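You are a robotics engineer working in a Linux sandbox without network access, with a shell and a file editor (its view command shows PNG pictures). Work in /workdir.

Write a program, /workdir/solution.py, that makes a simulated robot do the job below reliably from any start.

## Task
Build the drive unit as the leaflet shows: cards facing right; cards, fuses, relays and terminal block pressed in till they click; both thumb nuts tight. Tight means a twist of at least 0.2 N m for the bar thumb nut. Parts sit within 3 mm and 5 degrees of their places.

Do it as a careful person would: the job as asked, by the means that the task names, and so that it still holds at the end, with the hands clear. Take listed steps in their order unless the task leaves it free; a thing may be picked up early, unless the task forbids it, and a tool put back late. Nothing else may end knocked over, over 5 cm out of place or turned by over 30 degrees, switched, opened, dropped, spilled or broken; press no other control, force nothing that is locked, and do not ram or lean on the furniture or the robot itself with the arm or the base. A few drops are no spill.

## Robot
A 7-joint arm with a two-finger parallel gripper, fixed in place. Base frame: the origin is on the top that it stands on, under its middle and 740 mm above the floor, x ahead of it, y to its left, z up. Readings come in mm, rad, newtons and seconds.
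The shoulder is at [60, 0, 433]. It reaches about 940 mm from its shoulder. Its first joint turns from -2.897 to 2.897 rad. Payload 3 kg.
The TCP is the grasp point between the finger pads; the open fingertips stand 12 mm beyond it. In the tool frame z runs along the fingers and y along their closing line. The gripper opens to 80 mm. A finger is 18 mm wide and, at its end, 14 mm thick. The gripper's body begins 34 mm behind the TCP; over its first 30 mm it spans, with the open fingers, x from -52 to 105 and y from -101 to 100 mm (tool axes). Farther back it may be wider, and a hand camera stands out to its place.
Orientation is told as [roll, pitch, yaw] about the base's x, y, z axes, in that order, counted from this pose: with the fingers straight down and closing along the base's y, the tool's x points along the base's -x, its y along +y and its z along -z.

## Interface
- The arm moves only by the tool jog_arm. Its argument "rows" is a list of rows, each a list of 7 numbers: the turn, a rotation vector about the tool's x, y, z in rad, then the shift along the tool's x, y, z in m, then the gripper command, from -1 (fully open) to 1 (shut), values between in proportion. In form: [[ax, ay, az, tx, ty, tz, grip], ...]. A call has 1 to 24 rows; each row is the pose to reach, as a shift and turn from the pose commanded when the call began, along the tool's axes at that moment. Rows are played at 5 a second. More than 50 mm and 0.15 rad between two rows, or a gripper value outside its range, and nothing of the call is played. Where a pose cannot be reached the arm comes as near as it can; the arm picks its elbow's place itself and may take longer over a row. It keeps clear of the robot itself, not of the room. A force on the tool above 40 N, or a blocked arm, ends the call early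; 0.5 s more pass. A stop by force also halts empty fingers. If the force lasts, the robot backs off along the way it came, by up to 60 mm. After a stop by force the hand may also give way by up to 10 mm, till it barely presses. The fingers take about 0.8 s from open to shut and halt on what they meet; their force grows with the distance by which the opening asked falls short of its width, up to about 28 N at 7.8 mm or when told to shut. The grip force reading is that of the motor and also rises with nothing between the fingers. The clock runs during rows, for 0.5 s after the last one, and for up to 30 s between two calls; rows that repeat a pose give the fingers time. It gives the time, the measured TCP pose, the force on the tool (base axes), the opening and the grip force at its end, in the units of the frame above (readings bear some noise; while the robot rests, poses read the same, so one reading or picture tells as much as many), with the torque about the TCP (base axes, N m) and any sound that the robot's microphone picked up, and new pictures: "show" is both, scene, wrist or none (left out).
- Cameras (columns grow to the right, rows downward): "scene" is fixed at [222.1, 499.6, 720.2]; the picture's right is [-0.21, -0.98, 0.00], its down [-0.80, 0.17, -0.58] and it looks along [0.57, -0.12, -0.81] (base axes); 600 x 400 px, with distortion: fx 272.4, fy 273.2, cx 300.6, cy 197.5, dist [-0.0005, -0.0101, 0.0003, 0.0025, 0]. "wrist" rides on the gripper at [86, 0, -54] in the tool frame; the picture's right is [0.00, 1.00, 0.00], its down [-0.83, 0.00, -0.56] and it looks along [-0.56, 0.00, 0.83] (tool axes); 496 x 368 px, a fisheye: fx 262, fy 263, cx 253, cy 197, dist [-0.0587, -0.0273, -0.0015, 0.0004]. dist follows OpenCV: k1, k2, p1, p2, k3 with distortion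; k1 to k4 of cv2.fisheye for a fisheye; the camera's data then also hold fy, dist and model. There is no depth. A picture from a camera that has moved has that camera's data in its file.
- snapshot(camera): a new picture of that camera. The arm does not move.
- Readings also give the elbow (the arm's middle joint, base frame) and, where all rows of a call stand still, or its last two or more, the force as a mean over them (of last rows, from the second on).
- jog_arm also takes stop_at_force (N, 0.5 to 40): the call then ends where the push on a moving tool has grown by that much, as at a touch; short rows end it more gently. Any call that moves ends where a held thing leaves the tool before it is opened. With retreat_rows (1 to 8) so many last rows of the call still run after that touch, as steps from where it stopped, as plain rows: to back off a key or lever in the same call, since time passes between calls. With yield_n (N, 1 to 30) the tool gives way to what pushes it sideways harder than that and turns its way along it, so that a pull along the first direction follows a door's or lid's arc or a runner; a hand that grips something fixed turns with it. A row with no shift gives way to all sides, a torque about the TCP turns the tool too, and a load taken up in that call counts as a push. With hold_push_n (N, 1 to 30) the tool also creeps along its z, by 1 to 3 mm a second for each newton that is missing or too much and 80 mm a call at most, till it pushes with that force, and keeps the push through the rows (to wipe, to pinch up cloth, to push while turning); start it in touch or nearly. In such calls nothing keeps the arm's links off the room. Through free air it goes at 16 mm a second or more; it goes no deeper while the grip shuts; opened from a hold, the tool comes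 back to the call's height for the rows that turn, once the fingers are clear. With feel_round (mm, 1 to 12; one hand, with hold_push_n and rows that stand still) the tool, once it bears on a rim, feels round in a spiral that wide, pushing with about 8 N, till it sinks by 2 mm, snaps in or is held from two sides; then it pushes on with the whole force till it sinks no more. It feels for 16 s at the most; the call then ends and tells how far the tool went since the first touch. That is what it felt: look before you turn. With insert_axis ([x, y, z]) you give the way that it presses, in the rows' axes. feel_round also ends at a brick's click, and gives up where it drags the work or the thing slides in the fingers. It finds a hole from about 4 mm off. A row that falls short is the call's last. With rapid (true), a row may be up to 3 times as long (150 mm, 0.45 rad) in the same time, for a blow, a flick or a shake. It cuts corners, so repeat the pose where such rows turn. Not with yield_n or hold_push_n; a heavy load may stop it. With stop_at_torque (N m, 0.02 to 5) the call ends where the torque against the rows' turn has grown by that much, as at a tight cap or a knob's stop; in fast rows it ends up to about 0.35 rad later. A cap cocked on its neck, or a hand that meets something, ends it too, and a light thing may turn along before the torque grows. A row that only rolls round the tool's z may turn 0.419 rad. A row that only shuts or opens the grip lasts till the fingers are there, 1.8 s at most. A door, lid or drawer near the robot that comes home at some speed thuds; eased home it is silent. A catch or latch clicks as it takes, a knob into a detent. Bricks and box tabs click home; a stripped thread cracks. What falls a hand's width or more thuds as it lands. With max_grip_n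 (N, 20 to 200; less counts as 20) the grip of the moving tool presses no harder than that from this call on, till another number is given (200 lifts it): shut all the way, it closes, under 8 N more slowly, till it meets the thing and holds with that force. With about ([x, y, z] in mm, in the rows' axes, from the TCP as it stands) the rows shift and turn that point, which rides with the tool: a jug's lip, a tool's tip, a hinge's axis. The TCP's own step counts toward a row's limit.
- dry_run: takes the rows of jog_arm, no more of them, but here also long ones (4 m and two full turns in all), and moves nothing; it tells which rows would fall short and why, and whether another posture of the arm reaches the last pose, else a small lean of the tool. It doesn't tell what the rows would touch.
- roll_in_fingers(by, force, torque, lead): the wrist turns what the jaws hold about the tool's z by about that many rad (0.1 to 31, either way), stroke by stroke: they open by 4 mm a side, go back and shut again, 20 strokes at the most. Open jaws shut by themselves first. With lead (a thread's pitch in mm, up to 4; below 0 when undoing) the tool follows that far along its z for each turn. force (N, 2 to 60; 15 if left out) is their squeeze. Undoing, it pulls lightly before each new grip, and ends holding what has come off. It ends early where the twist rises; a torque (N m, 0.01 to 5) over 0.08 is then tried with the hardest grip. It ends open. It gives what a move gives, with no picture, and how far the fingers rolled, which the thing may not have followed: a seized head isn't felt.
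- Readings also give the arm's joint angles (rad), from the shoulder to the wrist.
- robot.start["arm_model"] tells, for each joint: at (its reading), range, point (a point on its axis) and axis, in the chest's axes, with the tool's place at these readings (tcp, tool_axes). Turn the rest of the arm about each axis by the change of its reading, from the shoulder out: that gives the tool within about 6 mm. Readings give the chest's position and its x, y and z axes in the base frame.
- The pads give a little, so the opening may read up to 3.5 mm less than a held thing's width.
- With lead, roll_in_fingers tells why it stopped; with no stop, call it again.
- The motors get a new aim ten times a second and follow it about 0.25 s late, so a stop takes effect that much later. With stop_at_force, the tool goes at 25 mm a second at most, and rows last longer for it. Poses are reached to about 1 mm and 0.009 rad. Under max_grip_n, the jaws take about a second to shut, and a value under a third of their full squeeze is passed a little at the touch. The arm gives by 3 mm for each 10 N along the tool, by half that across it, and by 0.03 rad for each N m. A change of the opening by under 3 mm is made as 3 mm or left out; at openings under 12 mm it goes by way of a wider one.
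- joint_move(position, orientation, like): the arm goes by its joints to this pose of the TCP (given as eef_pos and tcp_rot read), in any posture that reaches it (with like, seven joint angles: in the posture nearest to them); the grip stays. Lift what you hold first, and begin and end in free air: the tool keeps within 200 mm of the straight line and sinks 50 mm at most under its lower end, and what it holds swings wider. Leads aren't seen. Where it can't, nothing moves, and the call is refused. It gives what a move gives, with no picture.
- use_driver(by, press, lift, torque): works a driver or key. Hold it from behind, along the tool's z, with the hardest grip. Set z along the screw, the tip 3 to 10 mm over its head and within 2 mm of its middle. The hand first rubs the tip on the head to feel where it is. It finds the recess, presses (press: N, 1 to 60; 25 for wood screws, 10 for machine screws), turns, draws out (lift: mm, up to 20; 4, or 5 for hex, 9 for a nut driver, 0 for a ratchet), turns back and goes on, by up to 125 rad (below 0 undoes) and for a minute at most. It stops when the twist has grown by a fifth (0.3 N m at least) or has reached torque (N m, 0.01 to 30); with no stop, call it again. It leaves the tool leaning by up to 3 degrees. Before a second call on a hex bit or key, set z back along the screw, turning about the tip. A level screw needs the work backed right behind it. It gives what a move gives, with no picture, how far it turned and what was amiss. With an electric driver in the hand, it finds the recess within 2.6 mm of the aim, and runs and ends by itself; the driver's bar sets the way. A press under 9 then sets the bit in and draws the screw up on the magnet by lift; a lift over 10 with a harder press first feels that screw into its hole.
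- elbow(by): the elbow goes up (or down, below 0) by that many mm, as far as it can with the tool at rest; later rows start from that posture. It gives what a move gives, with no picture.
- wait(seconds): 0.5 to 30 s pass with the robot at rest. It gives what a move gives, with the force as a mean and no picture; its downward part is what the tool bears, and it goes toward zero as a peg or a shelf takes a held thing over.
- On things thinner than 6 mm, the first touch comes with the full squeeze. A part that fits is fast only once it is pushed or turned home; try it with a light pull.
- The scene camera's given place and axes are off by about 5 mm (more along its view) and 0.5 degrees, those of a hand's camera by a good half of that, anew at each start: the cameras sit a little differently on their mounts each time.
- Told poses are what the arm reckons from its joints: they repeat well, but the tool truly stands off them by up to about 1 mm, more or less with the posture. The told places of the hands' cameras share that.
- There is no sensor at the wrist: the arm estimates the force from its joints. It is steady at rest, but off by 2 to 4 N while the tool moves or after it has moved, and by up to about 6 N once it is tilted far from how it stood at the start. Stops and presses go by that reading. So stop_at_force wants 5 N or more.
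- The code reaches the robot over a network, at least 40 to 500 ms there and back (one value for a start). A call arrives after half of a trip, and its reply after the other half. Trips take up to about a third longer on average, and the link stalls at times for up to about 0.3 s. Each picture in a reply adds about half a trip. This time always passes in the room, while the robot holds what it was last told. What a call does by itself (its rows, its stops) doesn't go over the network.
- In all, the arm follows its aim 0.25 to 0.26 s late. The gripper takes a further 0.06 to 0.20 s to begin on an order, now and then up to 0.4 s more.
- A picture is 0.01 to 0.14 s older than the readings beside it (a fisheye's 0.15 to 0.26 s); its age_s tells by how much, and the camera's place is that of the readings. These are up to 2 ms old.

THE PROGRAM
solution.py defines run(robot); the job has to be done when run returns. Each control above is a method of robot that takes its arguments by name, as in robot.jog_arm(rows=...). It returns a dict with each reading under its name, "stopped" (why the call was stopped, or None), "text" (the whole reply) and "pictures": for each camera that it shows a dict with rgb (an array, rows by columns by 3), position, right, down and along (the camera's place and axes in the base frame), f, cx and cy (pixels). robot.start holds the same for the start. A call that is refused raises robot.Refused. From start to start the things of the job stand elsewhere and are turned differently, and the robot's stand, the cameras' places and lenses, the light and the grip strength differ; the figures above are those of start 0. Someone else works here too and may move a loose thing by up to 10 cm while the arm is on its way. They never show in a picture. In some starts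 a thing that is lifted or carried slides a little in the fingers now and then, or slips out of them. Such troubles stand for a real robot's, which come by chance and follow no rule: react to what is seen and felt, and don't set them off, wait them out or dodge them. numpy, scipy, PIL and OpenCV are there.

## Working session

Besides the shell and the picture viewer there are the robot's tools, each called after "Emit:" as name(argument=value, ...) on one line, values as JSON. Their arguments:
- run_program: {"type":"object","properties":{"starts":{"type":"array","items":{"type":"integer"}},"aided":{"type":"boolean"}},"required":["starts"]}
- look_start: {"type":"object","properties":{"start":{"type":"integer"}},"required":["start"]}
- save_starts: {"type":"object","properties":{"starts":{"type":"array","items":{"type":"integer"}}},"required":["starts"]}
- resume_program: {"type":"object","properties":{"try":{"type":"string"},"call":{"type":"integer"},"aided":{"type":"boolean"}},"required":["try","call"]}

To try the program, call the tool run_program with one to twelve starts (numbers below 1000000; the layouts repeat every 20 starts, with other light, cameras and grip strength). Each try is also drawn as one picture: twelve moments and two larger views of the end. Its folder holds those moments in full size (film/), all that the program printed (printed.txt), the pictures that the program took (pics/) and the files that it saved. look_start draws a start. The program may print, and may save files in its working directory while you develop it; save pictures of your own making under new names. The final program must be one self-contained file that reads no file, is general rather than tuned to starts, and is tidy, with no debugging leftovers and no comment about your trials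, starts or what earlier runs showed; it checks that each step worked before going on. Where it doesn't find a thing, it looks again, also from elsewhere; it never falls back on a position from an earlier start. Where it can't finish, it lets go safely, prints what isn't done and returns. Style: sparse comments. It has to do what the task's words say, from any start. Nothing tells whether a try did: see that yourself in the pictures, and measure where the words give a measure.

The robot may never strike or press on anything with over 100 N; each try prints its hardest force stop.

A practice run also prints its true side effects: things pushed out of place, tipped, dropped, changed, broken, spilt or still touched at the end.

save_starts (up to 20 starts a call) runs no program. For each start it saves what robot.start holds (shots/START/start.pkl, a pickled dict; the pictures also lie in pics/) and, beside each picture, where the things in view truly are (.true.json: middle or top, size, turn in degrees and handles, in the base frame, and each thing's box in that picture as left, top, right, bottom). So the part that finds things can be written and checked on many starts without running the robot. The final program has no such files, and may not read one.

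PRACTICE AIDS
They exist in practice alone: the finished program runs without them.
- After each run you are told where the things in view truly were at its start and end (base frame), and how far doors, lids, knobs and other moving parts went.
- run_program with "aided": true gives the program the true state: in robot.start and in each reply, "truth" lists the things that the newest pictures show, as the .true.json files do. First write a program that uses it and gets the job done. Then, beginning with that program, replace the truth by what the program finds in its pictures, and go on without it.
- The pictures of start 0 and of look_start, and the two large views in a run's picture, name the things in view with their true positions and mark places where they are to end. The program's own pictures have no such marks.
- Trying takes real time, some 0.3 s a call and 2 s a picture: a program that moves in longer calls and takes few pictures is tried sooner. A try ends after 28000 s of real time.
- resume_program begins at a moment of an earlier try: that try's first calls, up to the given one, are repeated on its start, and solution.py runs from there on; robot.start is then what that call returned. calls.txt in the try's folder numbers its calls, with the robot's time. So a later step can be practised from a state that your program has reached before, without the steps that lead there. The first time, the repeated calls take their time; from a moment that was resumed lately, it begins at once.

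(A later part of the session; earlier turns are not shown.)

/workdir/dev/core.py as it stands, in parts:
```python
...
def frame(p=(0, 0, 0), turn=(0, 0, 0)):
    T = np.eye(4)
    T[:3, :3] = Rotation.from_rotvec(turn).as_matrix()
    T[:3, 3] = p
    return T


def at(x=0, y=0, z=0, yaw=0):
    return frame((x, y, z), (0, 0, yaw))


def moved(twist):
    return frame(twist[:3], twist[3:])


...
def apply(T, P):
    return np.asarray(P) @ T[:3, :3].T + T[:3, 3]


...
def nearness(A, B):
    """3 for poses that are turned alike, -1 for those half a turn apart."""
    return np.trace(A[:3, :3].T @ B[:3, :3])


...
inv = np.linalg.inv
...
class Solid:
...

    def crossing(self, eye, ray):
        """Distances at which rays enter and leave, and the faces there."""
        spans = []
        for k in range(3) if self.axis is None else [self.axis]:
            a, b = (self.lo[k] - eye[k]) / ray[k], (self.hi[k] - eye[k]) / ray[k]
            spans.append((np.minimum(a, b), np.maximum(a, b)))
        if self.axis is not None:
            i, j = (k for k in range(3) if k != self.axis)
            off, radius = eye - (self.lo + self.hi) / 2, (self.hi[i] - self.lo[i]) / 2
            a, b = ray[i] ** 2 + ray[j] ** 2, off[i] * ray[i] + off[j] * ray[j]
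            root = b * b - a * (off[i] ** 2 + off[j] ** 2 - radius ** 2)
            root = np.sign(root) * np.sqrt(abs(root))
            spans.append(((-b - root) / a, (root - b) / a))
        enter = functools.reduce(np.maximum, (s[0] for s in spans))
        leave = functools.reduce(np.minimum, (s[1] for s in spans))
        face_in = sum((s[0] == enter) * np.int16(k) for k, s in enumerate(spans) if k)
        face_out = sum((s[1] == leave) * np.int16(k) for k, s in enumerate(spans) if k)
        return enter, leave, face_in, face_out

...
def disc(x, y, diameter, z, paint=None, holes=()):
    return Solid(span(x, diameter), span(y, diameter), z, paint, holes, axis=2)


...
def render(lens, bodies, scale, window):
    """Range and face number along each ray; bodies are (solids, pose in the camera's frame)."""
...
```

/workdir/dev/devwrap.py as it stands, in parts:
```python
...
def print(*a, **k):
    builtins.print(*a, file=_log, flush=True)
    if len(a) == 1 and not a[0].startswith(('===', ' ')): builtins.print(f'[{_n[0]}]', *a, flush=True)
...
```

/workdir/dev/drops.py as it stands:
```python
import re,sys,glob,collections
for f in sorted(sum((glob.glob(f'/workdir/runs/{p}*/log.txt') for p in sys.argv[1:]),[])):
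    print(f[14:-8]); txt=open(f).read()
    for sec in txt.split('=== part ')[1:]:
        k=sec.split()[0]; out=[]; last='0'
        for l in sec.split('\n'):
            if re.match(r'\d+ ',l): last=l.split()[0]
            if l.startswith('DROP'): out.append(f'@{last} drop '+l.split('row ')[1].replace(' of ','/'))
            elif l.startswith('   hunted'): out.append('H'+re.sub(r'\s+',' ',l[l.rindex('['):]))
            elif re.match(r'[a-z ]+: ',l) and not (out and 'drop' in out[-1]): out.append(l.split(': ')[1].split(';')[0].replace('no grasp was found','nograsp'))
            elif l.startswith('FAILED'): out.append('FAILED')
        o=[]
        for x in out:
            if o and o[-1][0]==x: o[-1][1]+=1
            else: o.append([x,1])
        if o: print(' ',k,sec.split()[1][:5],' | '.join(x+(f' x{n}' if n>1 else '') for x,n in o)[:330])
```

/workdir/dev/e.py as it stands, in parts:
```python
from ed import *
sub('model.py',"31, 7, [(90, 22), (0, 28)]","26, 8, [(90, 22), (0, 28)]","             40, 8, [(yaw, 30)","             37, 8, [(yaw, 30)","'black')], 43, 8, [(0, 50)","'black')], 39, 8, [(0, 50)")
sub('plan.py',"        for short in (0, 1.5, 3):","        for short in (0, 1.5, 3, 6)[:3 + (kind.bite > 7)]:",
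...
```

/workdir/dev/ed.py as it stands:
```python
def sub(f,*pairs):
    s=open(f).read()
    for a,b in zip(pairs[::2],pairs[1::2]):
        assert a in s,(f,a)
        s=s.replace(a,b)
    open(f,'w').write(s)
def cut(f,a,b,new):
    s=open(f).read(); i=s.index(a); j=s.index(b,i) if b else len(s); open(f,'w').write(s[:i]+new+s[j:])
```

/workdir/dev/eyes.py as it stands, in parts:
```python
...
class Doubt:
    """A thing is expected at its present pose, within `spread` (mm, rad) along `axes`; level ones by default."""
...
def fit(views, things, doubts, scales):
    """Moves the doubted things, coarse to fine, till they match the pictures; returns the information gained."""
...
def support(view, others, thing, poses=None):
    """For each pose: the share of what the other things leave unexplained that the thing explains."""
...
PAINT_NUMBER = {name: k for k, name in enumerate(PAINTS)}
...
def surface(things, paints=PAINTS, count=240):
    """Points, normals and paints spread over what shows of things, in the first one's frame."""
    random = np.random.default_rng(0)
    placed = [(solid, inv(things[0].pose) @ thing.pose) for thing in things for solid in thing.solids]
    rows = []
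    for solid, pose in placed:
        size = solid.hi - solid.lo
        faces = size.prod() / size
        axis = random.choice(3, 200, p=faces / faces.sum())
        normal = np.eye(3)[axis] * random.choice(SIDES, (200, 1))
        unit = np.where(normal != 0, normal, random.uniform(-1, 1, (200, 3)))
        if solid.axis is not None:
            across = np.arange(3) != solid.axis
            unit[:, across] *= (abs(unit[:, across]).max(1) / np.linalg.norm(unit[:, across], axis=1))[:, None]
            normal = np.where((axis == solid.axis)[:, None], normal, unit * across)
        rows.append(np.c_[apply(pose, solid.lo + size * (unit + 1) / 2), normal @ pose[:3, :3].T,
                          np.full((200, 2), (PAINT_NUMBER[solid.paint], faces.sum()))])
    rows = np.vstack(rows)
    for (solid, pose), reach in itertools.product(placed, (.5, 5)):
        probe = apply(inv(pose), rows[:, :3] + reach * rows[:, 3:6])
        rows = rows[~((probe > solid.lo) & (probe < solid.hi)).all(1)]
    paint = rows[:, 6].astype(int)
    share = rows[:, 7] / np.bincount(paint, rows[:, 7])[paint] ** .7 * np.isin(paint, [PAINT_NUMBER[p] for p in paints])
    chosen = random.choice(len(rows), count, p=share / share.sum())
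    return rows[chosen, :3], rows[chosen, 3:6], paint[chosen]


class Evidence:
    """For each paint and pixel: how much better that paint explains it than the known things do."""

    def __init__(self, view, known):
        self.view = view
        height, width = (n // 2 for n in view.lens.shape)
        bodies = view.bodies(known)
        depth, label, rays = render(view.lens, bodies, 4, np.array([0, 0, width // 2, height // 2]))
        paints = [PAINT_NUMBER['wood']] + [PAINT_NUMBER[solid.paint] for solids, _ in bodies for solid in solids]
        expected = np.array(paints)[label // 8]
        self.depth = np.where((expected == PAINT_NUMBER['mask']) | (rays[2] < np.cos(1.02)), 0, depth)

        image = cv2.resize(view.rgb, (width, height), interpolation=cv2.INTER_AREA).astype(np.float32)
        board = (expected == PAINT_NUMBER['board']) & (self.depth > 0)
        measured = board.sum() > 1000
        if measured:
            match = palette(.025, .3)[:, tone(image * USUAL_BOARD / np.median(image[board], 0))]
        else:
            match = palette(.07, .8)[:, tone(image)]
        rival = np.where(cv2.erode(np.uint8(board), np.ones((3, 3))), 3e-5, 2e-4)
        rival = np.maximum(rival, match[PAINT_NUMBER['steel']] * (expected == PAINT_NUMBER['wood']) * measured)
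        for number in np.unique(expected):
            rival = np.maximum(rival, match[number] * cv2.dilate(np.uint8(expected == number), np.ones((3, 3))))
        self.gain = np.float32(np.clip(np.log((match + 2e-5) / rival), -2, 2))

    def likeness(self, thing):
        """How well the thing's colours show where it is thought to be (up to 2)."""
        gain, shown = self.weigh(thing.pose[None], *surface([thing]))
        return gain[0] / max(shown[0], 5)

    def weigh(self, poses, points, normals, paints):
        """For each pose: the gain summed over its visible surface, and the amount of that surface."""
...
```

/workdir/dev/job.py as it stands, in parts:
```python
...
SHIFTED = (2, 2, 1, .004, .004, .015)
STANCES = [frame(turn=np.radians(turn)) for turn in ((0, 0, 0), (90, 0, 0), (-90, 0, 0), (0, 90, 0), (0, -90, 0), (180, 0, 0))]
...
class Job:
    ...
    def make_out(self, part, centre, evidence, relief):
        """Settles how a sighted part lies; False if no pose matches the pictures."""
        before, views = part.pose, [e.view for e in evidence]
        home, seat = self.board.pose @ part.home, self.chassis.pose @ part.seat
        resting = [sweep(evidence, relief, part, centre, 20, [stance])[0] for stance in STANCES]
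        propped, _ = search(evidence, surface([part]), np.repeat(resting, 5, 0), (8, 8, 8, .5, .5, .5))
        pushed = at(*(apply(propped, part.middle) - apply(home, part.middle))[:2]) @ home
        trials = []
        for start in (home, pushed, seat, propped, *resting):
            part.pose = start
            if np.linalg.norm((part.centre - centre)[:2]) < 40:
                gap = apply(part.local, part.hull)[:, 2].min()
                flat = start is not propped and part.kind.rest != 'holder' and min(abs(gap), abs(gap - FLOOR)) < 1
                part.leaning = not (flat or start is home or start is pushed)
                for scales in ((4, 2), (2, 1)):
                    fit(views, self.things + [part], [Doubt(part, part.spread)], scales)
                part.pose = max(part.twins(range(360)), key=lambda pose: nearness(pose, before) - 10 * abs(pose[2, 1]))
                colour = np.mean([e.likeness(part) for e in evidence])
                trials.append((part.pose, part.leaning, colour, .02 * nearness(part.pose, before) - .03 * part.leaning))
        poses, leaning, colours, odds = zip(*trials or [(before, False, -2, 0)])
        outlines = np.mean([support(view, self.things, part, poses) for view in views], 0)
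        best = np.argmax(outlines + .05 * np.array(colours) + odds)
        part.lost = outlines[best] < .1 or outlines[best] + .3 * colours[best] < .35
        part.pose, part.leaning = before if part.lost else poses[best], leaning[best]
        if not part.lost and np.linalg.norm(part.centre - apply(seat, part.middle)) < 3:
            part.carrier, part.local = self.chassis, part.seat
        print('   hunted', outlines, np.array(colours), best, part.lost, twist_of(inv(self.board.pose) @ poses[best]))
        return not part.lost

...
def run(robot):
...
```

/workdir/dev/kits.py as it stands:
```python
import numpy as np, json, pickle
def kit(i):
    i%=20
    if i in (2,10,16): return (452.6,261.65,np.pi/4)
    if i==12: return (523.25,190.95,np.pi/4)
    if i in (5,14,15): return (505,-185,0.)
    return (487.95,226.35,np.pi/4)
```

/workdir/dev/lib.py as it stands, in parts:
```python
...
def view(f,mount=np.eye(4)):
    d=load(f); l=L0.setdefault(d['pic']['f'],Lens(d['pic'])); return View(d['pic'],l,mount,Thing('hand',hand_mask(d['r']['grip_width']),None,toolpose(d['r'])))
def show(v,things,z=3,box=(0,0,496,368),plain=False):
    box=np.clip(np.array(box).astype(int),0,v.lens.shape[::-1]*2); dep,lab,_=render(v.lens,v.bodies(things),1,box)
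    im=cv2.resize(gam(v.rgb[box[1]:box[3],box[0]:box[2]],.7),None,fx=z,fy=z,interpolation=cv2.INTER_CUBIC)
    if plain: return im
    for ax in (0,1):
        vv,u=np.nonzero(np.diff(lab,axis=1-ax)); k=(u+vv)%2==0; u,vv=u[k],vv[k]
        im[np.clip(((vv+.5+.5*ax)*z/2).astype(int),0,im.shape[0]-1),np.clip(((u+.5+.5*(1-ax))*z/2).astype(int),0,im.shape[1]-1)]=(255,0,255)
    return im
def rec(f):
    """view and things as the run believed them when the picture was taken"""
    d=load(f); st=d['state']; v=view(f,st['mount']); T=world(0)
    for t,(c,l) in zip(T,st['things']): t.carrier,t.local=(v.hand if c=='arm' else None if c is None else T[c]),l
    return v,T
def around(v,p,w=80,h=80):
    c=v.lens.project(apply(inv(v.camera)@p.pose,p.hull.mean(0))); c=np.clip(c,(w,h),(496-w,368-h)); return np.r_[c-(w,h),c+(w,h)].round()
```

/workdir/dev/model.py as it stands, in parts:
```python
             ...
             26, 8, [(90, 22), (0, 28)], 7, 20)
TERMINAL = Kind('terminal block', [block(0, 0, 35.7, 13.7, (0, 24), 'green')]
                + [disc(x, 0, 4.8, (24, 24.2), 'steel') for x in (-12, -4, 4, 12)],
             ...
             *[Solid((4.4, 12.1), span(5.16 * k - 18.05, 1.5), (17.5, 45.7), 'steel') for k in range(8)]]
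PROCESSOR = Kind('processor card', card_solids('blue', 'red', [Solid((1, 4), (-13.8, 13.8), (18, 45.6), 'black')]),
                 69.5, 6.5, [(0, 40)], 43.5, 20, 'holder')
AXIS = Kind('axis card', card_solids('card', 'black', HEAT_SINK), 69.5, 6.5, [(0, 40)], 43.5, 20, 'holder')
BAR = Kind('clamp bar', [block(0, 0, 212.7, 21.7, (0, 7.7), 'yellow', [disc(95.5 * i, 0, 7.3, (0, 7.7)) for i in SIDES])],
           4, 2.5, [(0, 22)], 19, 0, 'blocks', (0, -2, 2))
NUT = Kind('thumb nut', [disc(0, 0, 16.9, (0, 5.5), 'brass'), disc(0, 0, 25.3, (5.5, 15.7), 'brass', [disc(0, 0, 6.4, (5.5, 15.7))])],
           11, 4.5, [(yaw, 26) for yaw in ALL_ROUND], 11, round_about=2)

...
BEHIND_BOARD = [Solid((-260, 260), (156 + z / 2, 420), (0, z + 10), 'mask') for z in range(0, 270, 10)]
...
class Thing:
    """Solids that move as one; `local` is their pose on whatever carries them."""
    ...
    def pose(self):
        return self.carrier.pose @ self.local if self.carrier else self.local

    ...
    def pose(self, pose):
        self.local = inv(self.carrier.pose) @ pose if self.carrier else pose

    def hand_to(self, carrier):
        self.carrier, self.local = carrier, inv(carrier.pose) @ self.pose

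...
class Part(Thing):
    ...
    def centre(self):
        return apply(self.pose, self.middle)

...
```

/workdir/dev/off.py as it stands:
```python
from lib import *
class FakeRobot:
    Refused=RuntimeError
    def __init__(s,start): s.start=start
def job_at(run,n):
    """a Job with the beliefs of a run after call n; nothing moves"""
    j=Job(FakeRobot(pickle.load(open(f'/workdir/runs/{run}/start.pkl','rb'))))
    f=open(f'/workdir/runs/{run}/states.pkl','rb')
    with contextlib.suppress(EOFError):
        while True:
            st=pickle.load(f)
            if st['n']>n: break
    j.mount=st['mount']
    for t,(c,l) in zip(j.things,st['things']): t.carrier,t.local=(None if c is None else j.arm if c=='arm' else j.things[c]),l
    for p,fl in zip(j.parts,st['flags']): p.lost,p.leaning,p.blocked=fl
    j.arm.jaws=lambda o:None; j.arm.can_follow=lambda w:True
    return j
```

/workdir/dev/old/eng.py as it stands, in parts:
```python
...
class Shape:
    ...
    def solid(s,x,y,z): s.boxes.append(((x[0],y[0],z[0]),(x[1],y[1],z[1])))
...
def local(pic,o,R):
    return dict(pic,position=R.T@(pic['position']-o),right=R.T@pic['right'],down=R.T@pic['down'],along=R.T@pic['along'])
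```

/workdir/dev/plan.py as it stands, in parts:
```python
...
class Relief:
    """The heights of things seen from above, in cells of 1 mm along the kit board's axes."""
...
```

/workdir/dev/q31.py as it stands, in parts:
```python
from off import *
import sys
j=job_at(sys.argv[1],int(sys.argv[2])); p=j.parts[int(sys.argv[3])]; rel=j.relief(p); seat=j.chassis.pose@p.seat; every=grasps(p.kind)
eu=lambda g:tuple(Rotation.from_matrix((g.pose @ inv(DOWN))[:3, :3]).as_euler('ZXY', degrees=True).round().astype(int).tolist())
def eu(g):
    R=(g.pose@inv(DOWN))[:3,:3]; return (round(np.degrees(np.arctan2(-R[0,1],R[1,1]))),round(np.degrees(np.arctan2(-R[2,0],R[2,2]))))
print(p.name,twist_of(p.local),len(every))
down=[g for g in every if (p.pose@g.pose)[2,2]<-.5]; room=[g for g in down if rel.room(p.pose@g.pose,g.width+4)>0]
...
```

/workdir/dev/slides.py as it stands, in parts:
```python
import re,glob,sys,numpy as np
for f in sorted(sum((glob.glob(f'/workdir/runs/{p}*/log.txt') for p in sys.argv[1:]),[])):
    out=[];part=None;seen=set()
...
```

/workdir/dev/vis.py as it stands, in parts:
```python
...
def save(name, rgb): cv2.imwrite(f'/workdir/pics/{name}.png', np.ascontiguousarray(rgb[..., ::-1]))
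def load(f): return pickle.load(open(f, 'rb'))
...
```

View /workdir/pics/q8.png

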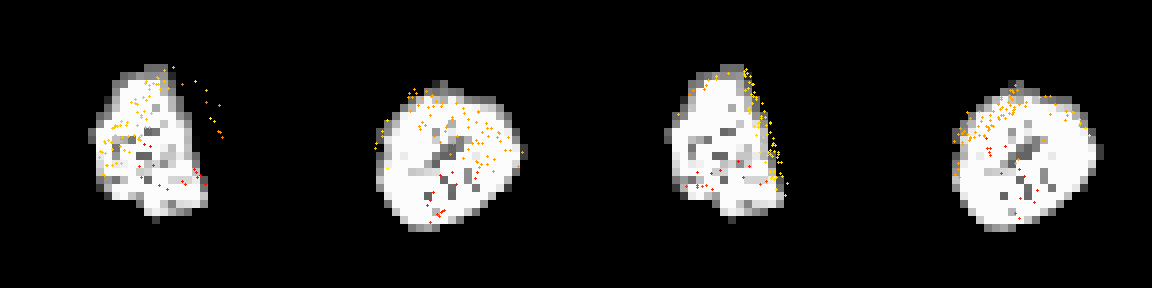

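```bash
cd /workdir/dev; export OMP_NUM_THREADS=1 OPENBLAS_NUM_THREADS=1; python3 - <<'E'
from ed import *
sub('core.py',"""    def crossing(self, eye, ray):
""","""    def contains(self, points):
        unit = (2 * points - self.lo - self.hi) / (self.hi - self.lo)
        inside = abs(unit).max(1) < 1
        return inside if self.axis is None else inside & (np.linalg.norm(np.delete(unit, self.axis, 1), axis=1) < 1)

    def crossing(self, eye, ray):
""")
sub('eyes.py',"""        probe = apply(inv(pose), rows[:, :3] + reach * rows[:, 3:6])
        rows = rows[~((probe > solid.lo) & (probe < solid.hi)).all(1)]
""","""        rows = rows[~solid.contains(apply(inv(pose), rows[:, :3] + reach * rows[:, 3:6]))]
""")
E
python3 q42.py; cat > q43.py <<'E'
from lib import *
R='/workdir/runs/024_start103'
for n in (497,512,527):
  v,T=rec(f'{R}/v{n:04d}.pkl'); p=T[16]; O=[t for t in T if t is not p]; out=[]
  for d,h,D in ((16.9,5.5,25.3),(15,5.5,25.3),(14,5.5,25.3),(15,6,25.3),(15,5,25.3),(15,5.5,24.5),(15,5.5,26)):
    p.solids=[disc(0, 0, d, (0, h), 'brass'), disc(0, 0, D, (h, 15.7), 'brass', [disc(0, 0, 6.4, (h, 15.7))])]
    p.local=at(204.7,14.9,20.68,np.radians(60))@STANCES[3]@frame(-p.middle)
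    for sc in ((4,2),(2,1)): fit([v],O+[p],[Doubt(p,p.spread)],sc)
    out.append(support(v,O,p)[0])
  print(np.round(out,2),apply(p.local,p.middle),Evidence(v,O).likeness(p))
E
python3 q43.py
```

```text
0 [0.31 0.45] -120.0 [207.44  19.46  20.7 ] [array([45., 50.], dtype=float32), array([87., 57.], dtype=float32)] [array([29., 44.], dtype=float32), array([82., 58.], dtype=float32)]
70 [0.23 0.17] -40.0 [205.44  18.28  20.67] [array([37., 60.], dtype=float32), array([77., 50.], dtype=float32)] [array([32., 53.], dtype=float32), array([66., 44.], dtype=float32)]
250 [0.2 0.2] 139.0 [208.18  16.2   20.69] [array([13., 57.], dtype=float32), array([43., 40.], dtype=float32)] [array([11., 59.], dtype=float32), array([45., 39.], dtype=float32)]
[0.21 0.25 0.25 0.25 0.24 0.25 0.35] [203.92  15.79  20.68] 1.3607427
[0.2  0.23 0.23 0.23 0.22 0.24 0.32] [203.85  15.81  20.68] 1.4144814
[0.21 0.22 0.22 0.23 0.22 0.23 0.33] [204.07  16.23  20.68] 0.99703395
```

```bash
cd /workdir/dev; export OMP_NUM_THREADS=1 OPENBLAS_NUM_THREADS=1; cat > q43.py <<'E'
from lib import *
R='/workdir/runs/024_start103'; ims=[]
for n in (497,512):
  v,T=rec(f'{R}/v{n:04d}.pkl'); p=T[16]; O=[t for t in T if t is not p]; out=[]; row=[]
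  for d,h,D in ((16.9,5.5,25.3),(15,5.8,26),(15,5.8,26.6),(15,5.8,27.2),(16,5.8,26.6)):
    p.solids=[disc(0, 0, d, (0, h), 'brass'), disc(0, 0, D, (h, 15.9), 'brass', [disc(0, 0, 6.4, (h, 15.9))])]
    p.local=at(204.7,14.9,21,np.radians(60))@STANCES[3]@frame(-p.middle)
    for sc in ((4,2),(2,1)): fit([v],O+[p],[Doubt(p,p.spread)],sc)
    out.append(support(v,O,p)[0]); row.append(show(v,[p],4,around(v,p,32,32)))
  print(np.round(out,2),apply(p.local,p.middle),Evidence(v,O).likeness(p)); ims.append(np.hstack(row))
save('q8',np.vstack(ims))
E
python3 q43.py
```

```text
[0.21 0.35 0.33 0.34 0.34] [204.37  15.35  20.98] 1.1963152
[0.33 0.32 0.31 0.31 0.33] [204.27  15.36  20.98] 1.0657489
```

View /workdir/pics/q8.png

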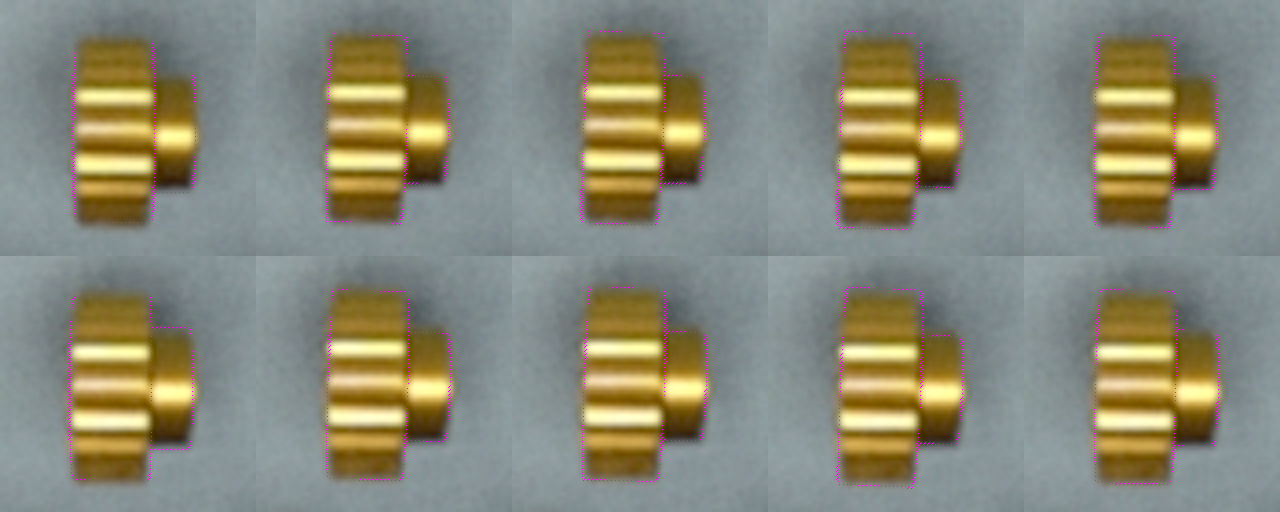

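```bash
cd /workdir/dev; export OMP_NUM_THREADS=1 OPENBLAS_NUM_THREADS=1; python3 - <<'E'
from lib import *
import glob,re
d=load(sorted(glob.glob('/workdir/runs/023_start40/v*.pkl'))[20]); print(d['who'],d['r'].keys()); print([t for t in d['r']['truth'] if 'tilt' in t or 'fuse' in t['name']][:2])
keys=set()
for f in sorted(glob.glob('/workdir/runs/023_start4*/v*.pkl'))[::7]:
    for t in load(f)['r']['truth']: keys|=set(t)
print(keys)
E
python3 drops.py 023 | cut -c1-260
```

```text
['install', 'install', 'advance', 'hunt', 'look_at', 'look'] dict_keys(['stopped', 'text', 'time', 'eef_pos', 'tcp_rot', 'ft_force', 'mean force', 'ft_torque', 'grip_width', 'finger_force', 'joint angles', 'elbow', "joints allow a turn about the tool's z of", 'chest position', 'chest axes', 'truth'])
[{'name': 'smoothing capacitor', 'centre': [571.0, 434.0, 32.0], 'size': [30.0, 30.0, 48.0], 'yaw': 45.0, 'tilt': 0, 'foot_top_z': [8.0, 56.0]}, {'name': 'cooling fan', 'centre': [624.0, 487.0, 33.0], 'size': [15.0, 50.0, 50.0], 'yaw': 45.0, 'tilt': 0, 'foot_top_z': [8.0, 58.0]}]
{'yaw', 'foot_top_z', 'name', 'centre', 'tilt', 'size'}
023_start40
  0 fuse @22 drop 1/16 | H[ 193.01 -106.41 15.97 -0. 0. 0.08]
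  2 relay @99 drop 1/11 | H[194.59 -45.95 8.04 -0. 0. 0. ]
  3 relay @149 drop 3/12 | H[219.51 -47.29 7.97 0. -0. 0.04]
  5 capac @198 drop 1/9 | H[204.54 89.39 8.33 0. 0. 0.02]
  6 fan @254 drop 2/11 | H[265.15 84.2 8.33 0. 0. 0. ]
  10 axis @308 drop 3/12 | H[-162.99 30.39 8.91 0.03 0.28 -0.26]
  14 thumb @363 drop 1/12 | H[315.84 -46.88 8.13 0. 0. 0.09]
023_start42
  0 fuse @26 drop 1/16 | H[ 192.54 -106.64 15.97 -0. 0. 0.06]
  2 relay @104 drop 1/11 | H[204.42 -35.48 7.88 0. -0. 0.03]
  3 relay @154 drop 1/12 | H[254.9 -47.16 7.86 0. -0. 0.01]
  5 capac @208 drop 3/9 | H[174.97 75.21 8.15 0. 0. 0. ]
  6 fan @265 drop 1/11 | H[280.39 88.25 8.08 0. 0. -0. ]
  10 axis @319 drop 1/12 | H[-209.7 227.05 8.63 0.01 0.05 -0.01] | H[-211.24 48.37 8.44 0.01 0.05 -0. ] | it was not found | H[-221.25 254.48 9.18 0.01 0.05 -0.06] | H[-219.1 -281.24 17.91 -0.96 1.09 1.37] | H[-19.62 253.5 9.13 -0.01 0.03 0.06] | it was not fo
  10 axis H[-202.57 219.68 8.66 0.04 0.05 0. ] | H[-220.86 -215.44 4.74 0.04 0.01 -1.59] | H[-28.05 212.63 8.86 0.03 0.04 0.09] | it was not found | H[-11.74 -26.15 11.6 -0.02 -0.11 -1.48] | H[-211.47 48.41 8.42 0.01 0.05 -0. ] | it was not found | FAILED
  14 thumb @479 drop 3/12 | H[292.26 -27.17 8. 0. 0. 0.26]
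023_start45
  0 fuse @22 drop 2/16 | H[155.26 -83.94 8.22 -0. -0. 0.14] | there is no way to take it | H[155.3 -84.23 7.93 -0. -0. 0.14] | there is no way to take it | FAILED
  2 relay @60 drop 3/11 | H[179.75 -22.12 22.46 1.34 0.99 0.98] | there is no way to take it | H[179.87 -22.1 22. 1.34 0.99 0.99] | there is no way to take it | FAILED
  3 relay @97 drop 1/12 | H[256.43 -47.58 7.86 0. 0. -0. ]
  5 capac @147 drop 2/9 | H[201.99 86.68 8.65 0. -0. 0.01]
  6 fan @203 drop 3/11 | H[248.36 70.09 8.54 0. 0. 0. ]
  10 axis @258 drop 3/12 | H[-197.93 59.56 18.87 0.12 1.48 -0.16] | there is no way to take it | H[-197.44 59.48 16.37 0.09 1.45 -0.2 ] | there is no way to take it | FAILED
  0 fuse H[155.37 -84.32 8.42 0. -0.01 0.14] | there is no way to take it | H[155.61 -84.5 7.71 0. -0.01 0.14] | there is no way to take it | FAILED
  2 relay H[179.97 -21.91 22.52 1.34 0.99 0.99] | there is no way to take it | H[180.03 -21.99 22.07 1.34 0.99 0.99] | there is no way to take it | FAILED
  10 axis H[-198.15 59.77 18.4 0.12 1.46 -0.16] | there is no way to take it | H[-197.64 58.75 19.54 0.12 1.48 -0.17] | there is no way to take it | FAILED
  14 thumb @366 drop 2/12 | H[314.34 -48.08 8.49 0. -0. 0.16]
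```

```bash
cd /workdir/runs; for n in fan capacitor "clamp bar"; do echo "$n: $(grep -h -E "like $n \[ *-?[0-9]+ +-?[0-9]+ +-?[0-9]+ +-?[0-9]+\]" 022*/log.txt 023*/log.txt 024*/log.txt | sed "s/.*\[/[/; s/  */ /g" | tr '\n' ' ')"; done; for f in 022*/log.txt 024*/log.txt; do sed -n '/=== part 13/,/=== part 14/p' $f | grep "insert.let_go 1" | cut -c1-80 | awk '{printf "%s | ", $6" "$7" "$8" "$9}'; done
```

```text
fan: [72 52 36 48] [64 41 28 56] [ 19 13 -1 -16] [68 42 24 45] [71 45 27 34] [72 50 33 53] [ 16 5 -16 -32] [ 17 4 -18 -41] [ 17 6 -23 -56] [ 19 -4 -40 -73] [72 51 32 55] [ 18 3 -34 -69] [ 18 5 -12 -33] [69 49 32 61] [ 12 -1 -24 -50] [ 18 4 -27 -66] 
capacitor: [48 20 11 -2] [53 28 19 8] [33 21 14 11] [33 21 15 10] [49 30 14 1] [36 25 19 12] [39 25 16 12] [46 22 13 1] [ 46 19 8 -18] [47 26 8 2] [53 31 20 4] [40 26 17 13] [36 26 20 14] [39 27 20 14] [38 26 19 12] [34 20 14 10] 
clamp bar: [60 56 42 28] [65 63 45 28] [63 63 45 27] [66 60 41 24] [63 58 38 20] [67 65 48 29] [68 66 49 31] [66 66 49 29] [65 63 45 27] [66 62 43 24] [65 61 42 25] [66 66 50 31] [67 66 49 30] 
[-37.1 17.1 107.9] F | [-38. 17.1 107.2] F | [-37.3 17.4 105. ] | [-37.1 17. 104.8] F | [-37.5 17.8 107.5] F | [-36.9 16. 106.4] F | [-36.7 17.4 105.3] F | [-0. -0.1 1.2 2. | [ 0.2 -0.1 -0.6 | [ 0.2 -0. 0.4 | [ 0.4 -0.1 0.6 | [-0.3 -0. -0.4 -1.9 | [ 0. 0.5 -0.5 | 
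```

```bash
cd /workdir/runs; head -c 600 024_start103/calls.txt; echo; grep -n -E "^(479|480|481|628|629|630)\b" 024_start103/calls.txt | cut -c1-400; for f in 022*/log.txt 024*/log.txt; do echo -n "${f%/*}: "; sed -n '/=== part 14/,$p' $f | grep -E "fetch.pick [0-9]+ seat" | awk '{printf "%s ", $NF=="one"?"OUT":$NF}'; echo -n " | relay/cap "; sed -n '/=== part 2/,/=== part 6/p' $f | grep -E "fetch.pick [0-9]+ seat" | awk '{printf "%s ", $NF}'; echo; done
```

```text
1 1.4 s jog_arm
2 3.9 s jog_arm
3 4.7 s jog_arm
4 12.4 s jog_arm
5 13.2 s jog_arm
6 18.4 s jog_arm
7 19.2 s jog_arm
8 24.0 s jog_arm
9 24.8 s jog_arm
10 29.8 s jog_arm
11 30.6 s jog_arm
12 36.1 s dry_run
13 37.5 s jog_arm
14 41.4 s jog_arm
15 42.1 s jog_arm
16 45.9 s jog_arm
17 46.7 s jog_arm
18 49.6 s jog_arm
19 50.8 s jog_arm
20 52.2 s jog_arm
21 56.0 s jog_arm
22 58.0 s jog_arm
23 58.8 s jog_arm
24 61.0 s jog_arm
25 61.8 s jog_arm
26 64.0 s jog_arm
27 64.8 s jog_arm
28 65.5 s jog_arm
29 66.4 s jog_arm
30 67.2 s jog_arm
31 68.0 s jog_arm
32 68.8 s jog_arm
33 69.6 s jog_arm
34 70.4 s jog_arm

479:479 714.4 s jog_arm
480:480 715.8 s jog_arm
481:481 718.4 s jog_arm
628:628 1058.4 s jog_arm
629:629 1059.8 s jog_arm
630:630 1061.2 s jog_arm
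022_start21: 25.2 25.2 25.2 25.2  | relay/cap 21.6 21.4 13.2 29.2 
022_start22: 24.8 25.2 25.1  | relay/cap 21.5 21.4 13.1 28.9 
022_start23: 25.2 25.2 25.2 25.2  | relay/cap 21.6 21.0 13.2 29.1 
022_start25: 25.2 25.2 25.2 25.2  | relay/cap 21.4 21.2 13.2 29.0 
022_start27:  | relay/cap 21.6 
022_start28: 25.2 25.2 25.2 25.2  | relay/cap 21.4 21.2 13.1 28.2 
022_start32: 25.0 25.0 25.0 25.2  | relay/cap 21.4 21.0 13.0 28.8 
022_start34: 25.2 25.2 25.2 25.2  | relay/cap 21.3 21.3 12.9 29.0 
024_start101: 25.2 25.2 25.2 25.2  | relay/cap 21.4 21.4 13.3 28.9 
024_start103: 25.3 25.3 24.8 24.8  | relay/cap 21.4 21.4 13.1 29.0 
024_start104: 25.2 25.2 25.2 25.2  | relay/cap 21.6 21.2 13.0 29.2 
024_start106: 25.1 25.1 25.1 25.1  | relay/cap 21.6 21.3 13.2 29.2 
024_start109: 25.2 25.2 OUT 25.2 25.2  | relay/cap 21.4 21.2 13.3 29.1 
024_start110: 25.2 25.1 25.1 25.1  | relay/cap 21.5 21.4 13.1 29.0 
```

```bash
cd /workdir/dev; export OMP_NUM_THREADS=1 OPENBLAS_NUM_THREADS=1; cat > cases2.py <<'E'
"""all make_out calls of the runs: last two views, part, truth"""
from lib import *
import glob,re,sys
C=[]
for f in sorted(sum((glob.glob(f'/workdir/runs/{p}*/log.txt') for p in sys.argv[1:]),[])):
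    R=f[:-8]; looks=[]; k=None; rough=None; seen=[]
    for l in open(f):
        if l.startswith('=== part'): k=int(l.split()[2])
        if 'look.look' in l: looks.append(int(l.split()[0]))
        if l.startswith('   hunt '): rough=np.array(l[l.index('[')+1:l.index(']')].split(),float)
        if l.startswith('   hunted') or l.startswith('   made'):
            fs=[f'{R}/v{n:04d}.pkl' for n in looks[-2:]]; d=load(fs[1]); v,T=rec(fs[1])
            lost=[i for i,fl in enumerate(d['state']['flags']) if fl[0]]; kk=k if k in lost else lost[0]; p=T[2+kk]
            c=apply(T[0].pose@moved(rough),p.middle)
            word={'fuse':'fuse','relay':'relay','terminal block':'terminal','capacitor':'capac','fan':'fan','processor card':'processor','axis card':'axis','clamp bar':'clamp','thumb nut':'nut'}[p.name]
            tr=[t for g in fs for t in load(g)['r'].get('truth',[]) if word in t['name'] and np.linalg.norm((t['centre']-c)[:2])<40]
            tr=min(tr,key=lambda t:np.linalg.norm(t['centre']-c)) if tr else None
            key=(kk,tuple((c[:2]/15).round()))
            if seen.count(key)<3: C.append((fs,kk,c,tr,lost)); seen.append(key)
pickle.dump(C,open('cases2.pkl','wb')); print(len(C))
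for i,(fs,k,c,tr,lost) in enumerate(C): print(i,fs[1][14:-4],k,c.round(),tr and (tr['centre'],tr['tilt']),end=' ; ' if i%2==0 else '\n')
E
python3 cases2.py 023 024
```

```text
58
0 023_start40/v0034 0 [704. 291.  13.] ([700.0, 288.0, 21.0], 45) ; 1 023_start40/v0111 2 [659. 334.  26.] ([658.0, 332.0, 26.0], 0)
2 023_start40/v0161 3 [676. 350.  26.] ([676.0, 348.0, 26.0], 0) ; 3 023_start40/v0210 5 [570. 435.  33.] ([570.0, 434.0, 32.0], 0)
4 023_start40/v0266 6 [615. 473.  33.] ([616.0, 474.0, 33.0], 0) ; 5 023_start40/v0320 10 [364. 138.  43.] ([363.0, 139.0, 42.0], 17)
6 023_start40/v0375 14 [740. 417.  20.] ([744.0, 416.0, 16.0], 0) ; 7 023_start42/v0038 0 [668. 325.  13.] ([664.0, 322.0, 21.0], 8)
8 023_start42/v0116 2 [626. 384.  19.] ([622.0, 381.0, 26.0], 0) ; 9 023_start42/v0166 3 [665. 408.  27.] ([666.0, 409.0, 26.0], 0)
10 023_start42/v0220 5 [524. 438.  32.] ([524.0, 439.0, 32.0], 0) ; 11 023_start42/v0277 6 [588. 519.  33.] ([589.0, 522.0, 33.0], 0)
12 023_start42/v0331 10 [143. 295. 225.] None ; 13 023_start42/v0347 10 [267. 144.  45.] ([273.0, 149.0, 44.0], 3)
14 023_start42/v0364 10 [138. 296. 224.] None ; 15 023_start42/v0379 10 [484. -82.  35.] None
16 023_start42/v0388 10 [282. 417. 213.] None ; 17 023_start42/v0404 10 [141. 292. 225.] None
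18 023_start42/v0419 10 [483. -81.  34.] None ; 19 023_start42/v0428 10 [281. 416. 215.] None
20 023_start42/v0442 10 [444. 212.  56.] None ; 21 023_start42/v0458 10 [267. 145.  44.] ([273.0, 149.0, 44.0], 3)
22 023_start42/v0491 14 [674. 447.  21.] ([678.0, 449.0, 16.0], 0) ; 23 023_start45/v0034 0 [ 663. -272.   13.] ([660.0, -269.0, 13.0], 170)
24 023_start45/v0045 0 [ 663. -271.   13.] ([660.0, -269.0, 13.0], 170) ; 25 023_start45/v0072 2 [ 705. -214.   19.] ([701.0, -212.0, 22.0], 90)
26 023_start45/v0083 2 [ 703. -213.   19.] ([701.0, -212.0, 22.0], 90) ; 27 023_start45/v0109 3 [ 761. -233.   26.] ([761.0, -233.0, 26.0], 0)
28 023_start45/v0159 5 [ 708. -100.   33.] ([708.0, -99.0, 32.0], 0) ; 29 023_start45/v0215 6 [ 754. -118.   33.] ([754.0, -115.0, 33.0], 0)
30 023_start45/v0270 10 [ 345. -134.   17.] ([342.0, -132.0, 19.0], 83) ; 31 023_start45/v0281 10 [ 343. -134.   16.] ([342.0, -132.0, 19.0], 83)
32 023_start45/v0294 0 [ 663. -271.   13.] ([660.0, -269.0, 13.0], 170) ; 33 023_start45/v0317 2 [ 703. -213.   19.] ([701.0, -212.0, 22.0], 90)
34 023_start45/v0340 10 [ 344. -137.   17.] ([342.0, -132.0, 19.0], 83) ; 35 023_start45/v0378 14 [ 817. -232.   16.] ([819.0, -234.0, 16.0], 0)
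36 024_start101/v0499 13 [452. 212.  23.] None ; 37 024_start103/v0493 14 [623. 384.  17.] None
38 024_start103/v0509 14 [622. 381.  16.] None ; 39 024_start103/v0524 14 [623. 381.  15.] None
40 024_start103/v0539 14 [622. 381.  16.] None ; 41 024_start103/v0554 14 [624. 381.  16.] None
42 024_start103/v0569 14 [623. 384.  16.] None ; 43 024_start103/v0584 14 [623. 382.  16.] None
44 024_start103/v0642 15 [623. 382.  16.] None ; 45 024_start103/v0658 15 [622. 381.  16.] None
46 024_start103/v0673 15 [623. 385.  16.] None ; 47 024_start103/v0688 15 [624. 381.  16.] None
48 024_start103/v0703 15 [624. 385.  16.] None ; 49 024_start103/v0718 15 [622. 382.  16.] None
50 024_start103/v0733 15 [623. 382.  16.] None ; 51 024_start103/v0763 15 [624. 385.  16.] None
52 024_start103/v0780 14 [622. 381.  17.] None ; 53 024_start103/v0810 14 [624. 383.  16.] None
54 024_start103/v0883 15 [703. 456.  22.] None ; 55 024_start109/v0233 6 [554. 344.  28.] None
56 024_start109/v0631 15 [697. 460.  21.] None ; 57 024_start110/v0133 4 [623. 470.  20.] None
```

```bash
cd /workdir/dev; export OMP_NUM_THREADS=1 OPENBLAS_NUM_THREADS=1; python3 - <<'E'
from ed import *
sub('model.py',"""[disc(0, 0, 16.9, (0, 5.5), 'brass'), disc(0, 0, 25.3, (5.5, 15.7), 'brass', [disc(0, 0, 6.4, (5.5, 15.7))])],
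           11, 4.5,""","""[disc(0, 0, 15.6, (0, 5.7), 'brass'), disc(0, 0, 25.6, (5.7, 15.8), 'brass', [disc(0, 0, 6.4, (5.7, 15.8))])],
           11, 7,""")
sub('eyes.py',"""        gain, shown = self.weigh(thing.pose[None], *surface([thing]))
        return gain[0] / max(shown[0], 5)
""","""        gains = self.covered(thing)
        return gains.sum() / max(len(gains), 20)

    def covered(self, thing):
        \"\"\"The gains of the pixels that the thing would fill.\"\"\"
        depth, paint, _ = painted(self.view.lens, self.view.bodies([thing])[:1])
        shown = (depth < np.minimum(self.depth + 4, 5e3)) & (paint != PAINT_NUMBER['mask'])
        return self.gain[(paint[shown], *np.nonzero(shown))]
""","""        height, width = (n // 2 for n in view.lens.shape)
        bodies = view.bodies(known)
        depth, label, rays = render(view.lens, bodies, 4, np.array([0, 0, width // 2, height // 2]))
        paints = [PAINT_NUMBER['wood']] + [PAINT_NUMBER[solid.paint] for solids, _ in bodies for solid in solids]
        expected = np.array(paints)[label // 8]
""","""        depth, expected, rays = painted(view.lens, view.bodies(known))
""","cv2.resize(view.rgb, (width, height),","cv2.resize(view.rgb, depth.shape[::-1],",
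"""class Evidence:
""","""def painted(lens, bodies):
    \"\"\"Range, paint and ray for each pixel of a picture of half the size; beyond the bodies is wood.\"\"\"
    depth, label, rays = render(lens, bodies, 4, np.array([0, 0, lens.shape[1] // 4, lens.shape[0] // 4]))
    paints = [PAINT_NUMBER['wood']] + [PAINT_NUMBER[solid.paint] for solids, _ in bodies for solid in solids]
    return depth, np.array(paints)[label // 8], rays


class Evidence:
""")
E
cat > b9.py <<'E'
"""make_out benchmark: stores all trials"""
from off import *
import sys,io
from multiprocessing import Pool
C=pickle.load(open('cases2.pkl','rb'))
def one(i):
    fs,k,c,tr,lost=C[i]; run=fs[1].split('/')[-2]; n=int(fs[1][-8:-4]); j=job_at(run,n); p=j.parts[k]
    ev=[]
    for f in fs:
        v,T=rec(f); O=T[:2]+[t for m,t in enumerate(T[2:]) if m not in lost]
        fit([v],O,[Doubt(T[0],SHIFTED),Doubt(T[1],SHIFTED)],(2,)); ev.append(Evidence(v,O+[Thing('l',BEHIND_BOARD,T[0],at())]))
    j.board.local,j.chassis.local=T[0].local,T[1].local; p.lost=True; p.hand_to(j.board); t=time.time()
    buf=io.StringIO()
    with contextlib.redirect_stdout(buf): ok=j.make_out(p,c,ev,Relief(j.board,j.things))
    tilt=np.degrees(np.arccos(p.pose[2,2]))
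    return f"{i} {run[4:]} {p.name[:5]} {ok} c {p.centre.round(1)} tilt {tilt:.0f} az {np.degrees(np.arctan2(*p.local[1::-1,2])):.0f} true {tr and (tr['centre'],tr['tilt'])} {time.time()-t:.0f}s"+(buf.getvalue().replace('\n',' ')[9:-45] if V else '')
V='v' in sys.argv; I=[int(x) for x in sys.argv[1:] if x!='v'] or range(len(C))
with Pool(2) as P:
    for l in P.imap(one,I): print(l)
E
python3 - <<'E'
from ed import *
sub('job.py',"""                colour = np.mean([e.likeness(part) for e in evidence])
                trials.append((part.pose, part.leaning, colour, .02 * nearness(part.pose, before) - .03 * part.leaning))
        poses, leaning, colours, odds = zip(*trials or [(before, False, -2, 0)])
        outlines = np.mean([support(view, self.things, part, poses) for view in views], 0)
        best = np.argmax(outlines + .05 * np.array(colours) + odds)
        part.lost = outlines[best] < .1 or outlines[best] + .3 * colours[best] < .35
""","""                gains = np.concatenate([e.covered(part) for e in evidence])
                trials.append((part.pose, part.leaning, gains.sum(), len(gains), .02 * nearness(part.pose, before) - .03 * part.leaning))
        if not trials:
            part.pose = before
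            return False
        poses, leaning, gains, areas, odds = map(np.array, zip(*trials))
        colours = gains / max(areas[np.argmax(gains)], 20)
        outlines = np.mean([support(view, self.things, part, list(poses)) for view in views], 0)
        best = np.argmax(outlines + .3 * colours + odds)
        part.lost = outlines[best] < .1 or outlines[best] + .3 * colours[best] < .35
""","print('   hunted', outlines, np.array(colours), best,","print('   hunted', outlines, colours, best,")
E
python3 b9.py v 37 38 39 40 41 42 43 44 6 22 54 56 | cut -c1-250
```

```text
37 start103 thumb True c [623.8 381.   20.1] tilt 90 az 59 true None 10s [0.41 0.45 0.41 0.39 0.53 0.53 0.53 0.41] [0.94 0.94 0.95 1.05 1.38 1.38 1.38 0.65] 6 False
38 start103 thumb True c [623.5 381.2  20. ] tilt 90 az 59 true None 9s [0.4  0.45 0.4  0.39 0.53 0.53 0.53 0.4 ] [0.9  0.91 0.88 0.96 1.32 1.3  1.32 0.55] 6 False
39 start103 thumb True c [623.6 381.2  20.2] tilt 90 az 60 true None 9s [0.38 0.43 0.39 0.52 0.52 0.52 0.52 0.39] [0.93 0.98 0.92 1.37 1.36 1.37 1.37 0.63] 6 False
40 start103 thumb True c [623.6 381.2  20.3] tilt 90 az 59 true None 9s [0.41 0.44 0.41 0.42 0.51 0.52 0.52 0.41] [0.98 1.05 0.98 1.15 1.41 1.41 1.42 0.65] 5 False
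41 start103 thumb True c [623.5 381.6  20.1] tilt 90 az 62 true None 10s [0.4  0.43 0.4  0.41 0.51 0.51 0.51 0.39] [0.92 0.98 0.89 1.12 1.32 1.32 1.32 0.57] 5 False
42 start103 thumb True c [623.6 381.6  20.1] tilt 90 az 60 true None 9s [0.4  0.52 0.4  0.44 0.53 0.53 0.53 0.4 ] [0.94 1.42 0.93 1.11 1.37 1.38 1.39 0.62] 6 False
43 start103 thumb True c [623.3 381.7  20.2] tilt 90 az 59 true None 9s [0.4  0.51 0.41 0.39 0.53 0.53 0.53 0.4 ] [0.88 1.36 0.87 1.01 1.31 1.31 1.31 0.57] 6 False
44 start103 thumb True c [623.5 381.4  20.3] tilt 90 az 60 true None 9s [0.41 0.45 0.41 0.44 0.53 0.53 0.53 0.4 ] [0.97 0.99 0.96 1.13 1.34 1.35 1.36 0.61] 6 False
6 start40 thumb True c [743.9 416.4  15.3] tilt 0 az -6 true ([744.0, 416.0, 16.0], 0) 10s [0.71 0.71 0.64 0.71 0.39 0.42 0.42 0.41 0.54] [1.67 1.67 1.65 1.67 1.51 1.56 1.56 1.56 1.25] 3 False
22 start42 thumb True c [677.7 448.2  15.4] tilt 0 az -17 true ([678.0, 449.0, 16.0], 0) 10s [0.09 0.76 0.69 0.76 0.55 0.52 0.55 0.47 0.63] [-1.76  1.03  1.01  1.02  0.71  0.68  0.72  0.73  0.97] 1 False
54 start103 thumb True c [705.1 457.   15.5] tilt 0 az -79 true None 9s [0.73 0.73 0.75 0.74 0.44 0.39 0.36 0.38 0.56] [0.98 0.98 1.01 1.   0.79 0.95 1.02 1.01 0.85] 3 False
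56 start109 thumb True c [696.8 462.7  14.9] tilt 0 az -118 true None 10s [0.74 0.74 0.66 0.74 0.39 0.45 0.45 0.45 0.57] [1.01 1.01 1.01 1.01 0.91 0.87 0.85 0.85 0.9 ] 3 False
```

```bash
cd /workdir/dev; export OMP_NUM_THREADS=1 OPENBLAS_NUM_THREADS=1; python3 b9.py 0 1 2 3 4 5 7 8 10 11 12 13 14 15 16 18 20 21 23 24 25 26 28 29 30 31 34 36 55 57 | cut -c1-150; python3 q31.py 024_start103 869 14 | cut -c1-400
```

```text
0 start40 fuse True c [699.6 287.4  20.4] tilt 0 az 6 true ([700.0, 288.0, 21.0], 45) 11s
1 start40 relay True c [657.6 331.4  25.4] tilt 0 az 29 true ([658.0, 332.0, 26.0], 0) 11s
2 start40 relay True c [676.2 348.1  25.3] tilt 0 az -129 true ([676.0, 348.0, 26.0], 0) 11s
3 start40 capac True c [569.6 434.5  31.4] tilt 0 az -37 true ([570.0, 434.0, 32.0], 0) 10s
4 start40 fan True c [615.9 473.6  31.8] tilt 0 az -43 true ([616.0, 474.0, 33.0], 0) 10s
5 start40 axis  True c [362.8 138.9  41.4] tilt 16 az -14 true ([363.0, 139.0, 42.0], 17) 20s
7 start42 fuse True c [663.1 321.4  20.7] tilt 0 az 2 true ([664.0, 322.0, 21.0], 8) 11s
8 start42 relay True c [621.2 379.9  25.5] tilt 0 az -127 true ([622.0, 381.0, 26.0], 0) 10s
10 start42 capac True c [523.  438.3  31.3] tilt 0 az 39 true ([524.0, 439.0, 32.0], 0) 10s
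11 start42 fan True c [588.1 521.5  32.1] tilt 0 az -52 true ([589.0, 522.0, 33.0], 0) 9s
12 start42 axis  False c [283.1 168.1 104.8] tilt 2 az -11 true None 22s
13 start42 axis  True c [269.8 148.5  42. ] tilt 5 az -10 true ([273.0, 149.0, 44.0], 3) 18s
14 start42 axis  False c [282.5 167.7 104.6] tilt 2 az -11 true None 21s
15 start42 axis  False c [282.7 166.6 104. ] tilt 2 az -11 true None 6s
16 start42 axis  True c [278.8 406.6  41.1] tilt 87 az -34 true None 20s
18 start42 axis  False c [282.3 166.2 103.9] tilt 2 az -11 true None 6s
20 start42 axis  False c [282.6 168.7 106.3] tilt 2 az -11 true None 11s
21 start42 axis  True c [270.5 149.5  42.8] tilt 4 az 7 true ([273.0, 149.0, 44.0], 3) 22s
23 start45 fuse True c [ 661.1 -270.6   12.4] tilt 0 az 166 true ([660.0, -269.0, 13.0], 170) 10s
24 start45 fuse True c [ 660.9 -270.5   12.5] tilt 0 az 167 true ([660.0, -269.0, 13.0], 170) 11s
25 start45 relay True c [ 702.7 -213.8   21.4] tilt 90 az -17 true ([701.0, -212.0, 22.0], 90) 11s
26 start45 relay True c [ 702.8 -213.8   21.6] tilt 90 az -17 true ([701.0, -212.0, 22.0], 90) 10s
28 start45 capac True c [708.5 -99.7  31.7] tilt 0 az -37 true ([708.0, -99.0, 32.0], 0) 10s
29 start45 fan True c [ 754.7 -116.7   32.3] tilt 0 az -24 true ([754.0, -115.0, 33.0], 0) 10s
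30 start45 axis  True c [ 343.3 -133.3   17.5] tilt 85 az -10 true ([342.0, -132.0, 19.0], 83) 20s
31 start45 axis  True c [ 343.7 -133.8   16.1] tilt 84 az -11 true ([342.0, -132.0, 19.0], 83) 19s
34 start45 axis  True c [ 343.2 -133.5   18.3] tilt 83 az -10 true ([342.0, -132.0, 19.0], 83) 19s
36 start101 clamp True c [451.8 213.3  95.6] tilt 0 az 0 true None 23s
55 start109 fan True c [558.2 340.3  43.3] tilt 0 az 0 true None 18s
57 start110 termi True c [622.6 469.9  19.7] tilt 0 az -66 true None 10s
thumb nut [206.69  16.6    8.37  -0.    -0.    -0.03] 1044
down 684 room [(-180, -5), (-180, 5), (-150, -30), (-150, -22), (-150, -15), (-150, -10), (-150, -5), (-150, 0), (-150, 5), (-150, 10), (-150, 15), (-120, -30), (-120, -22), (-90, 41), (-90, 46), (-60, 0), (-60, 5), (-60, 10), (-60, 15), (-60, 22), (-60, 30), (-60, 36), (-60, 41), (-60, 46), (-30, 0), (-30, 5), (-30, 10), (-30, 15), (-30, 22), (-30, 30), (-30, 36), (-30, 41), (-30, 46), (0, 0), (0
reach [(-180, -5), (-180, 5), (-90, 41), (-90, 46), (-60, 0), (-60, 5), (-60, 10), (-60, 15), (-60, 22), (-60, 30), (-30, 0), (-30, 5), (-30, 10), (-30, 15), (-30, 22), (0, 0), (0, 5), (0, 10), (0, 15), (0, 22), (30, -15), (30, -10), (30, -5), (30, 0), (30, 5), (30, 10), (30, 15), (30, 22), (30, 30), (60, 22), (60, 30), (60, 36), (60, 41), (60, 46), (120, -30), (120, -22), (120, -15), (120, -10), 
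40 spots [105, 65, 21, 36, 30, 38, 22, 52, 82, 73, 26, 21, 36, 38, 19, 36, 103, 58, 32, 41, 54, 33, 28, 72]
pick (150, 0) [ 0. -0. 16.] detour False
0.19133925437927246
```

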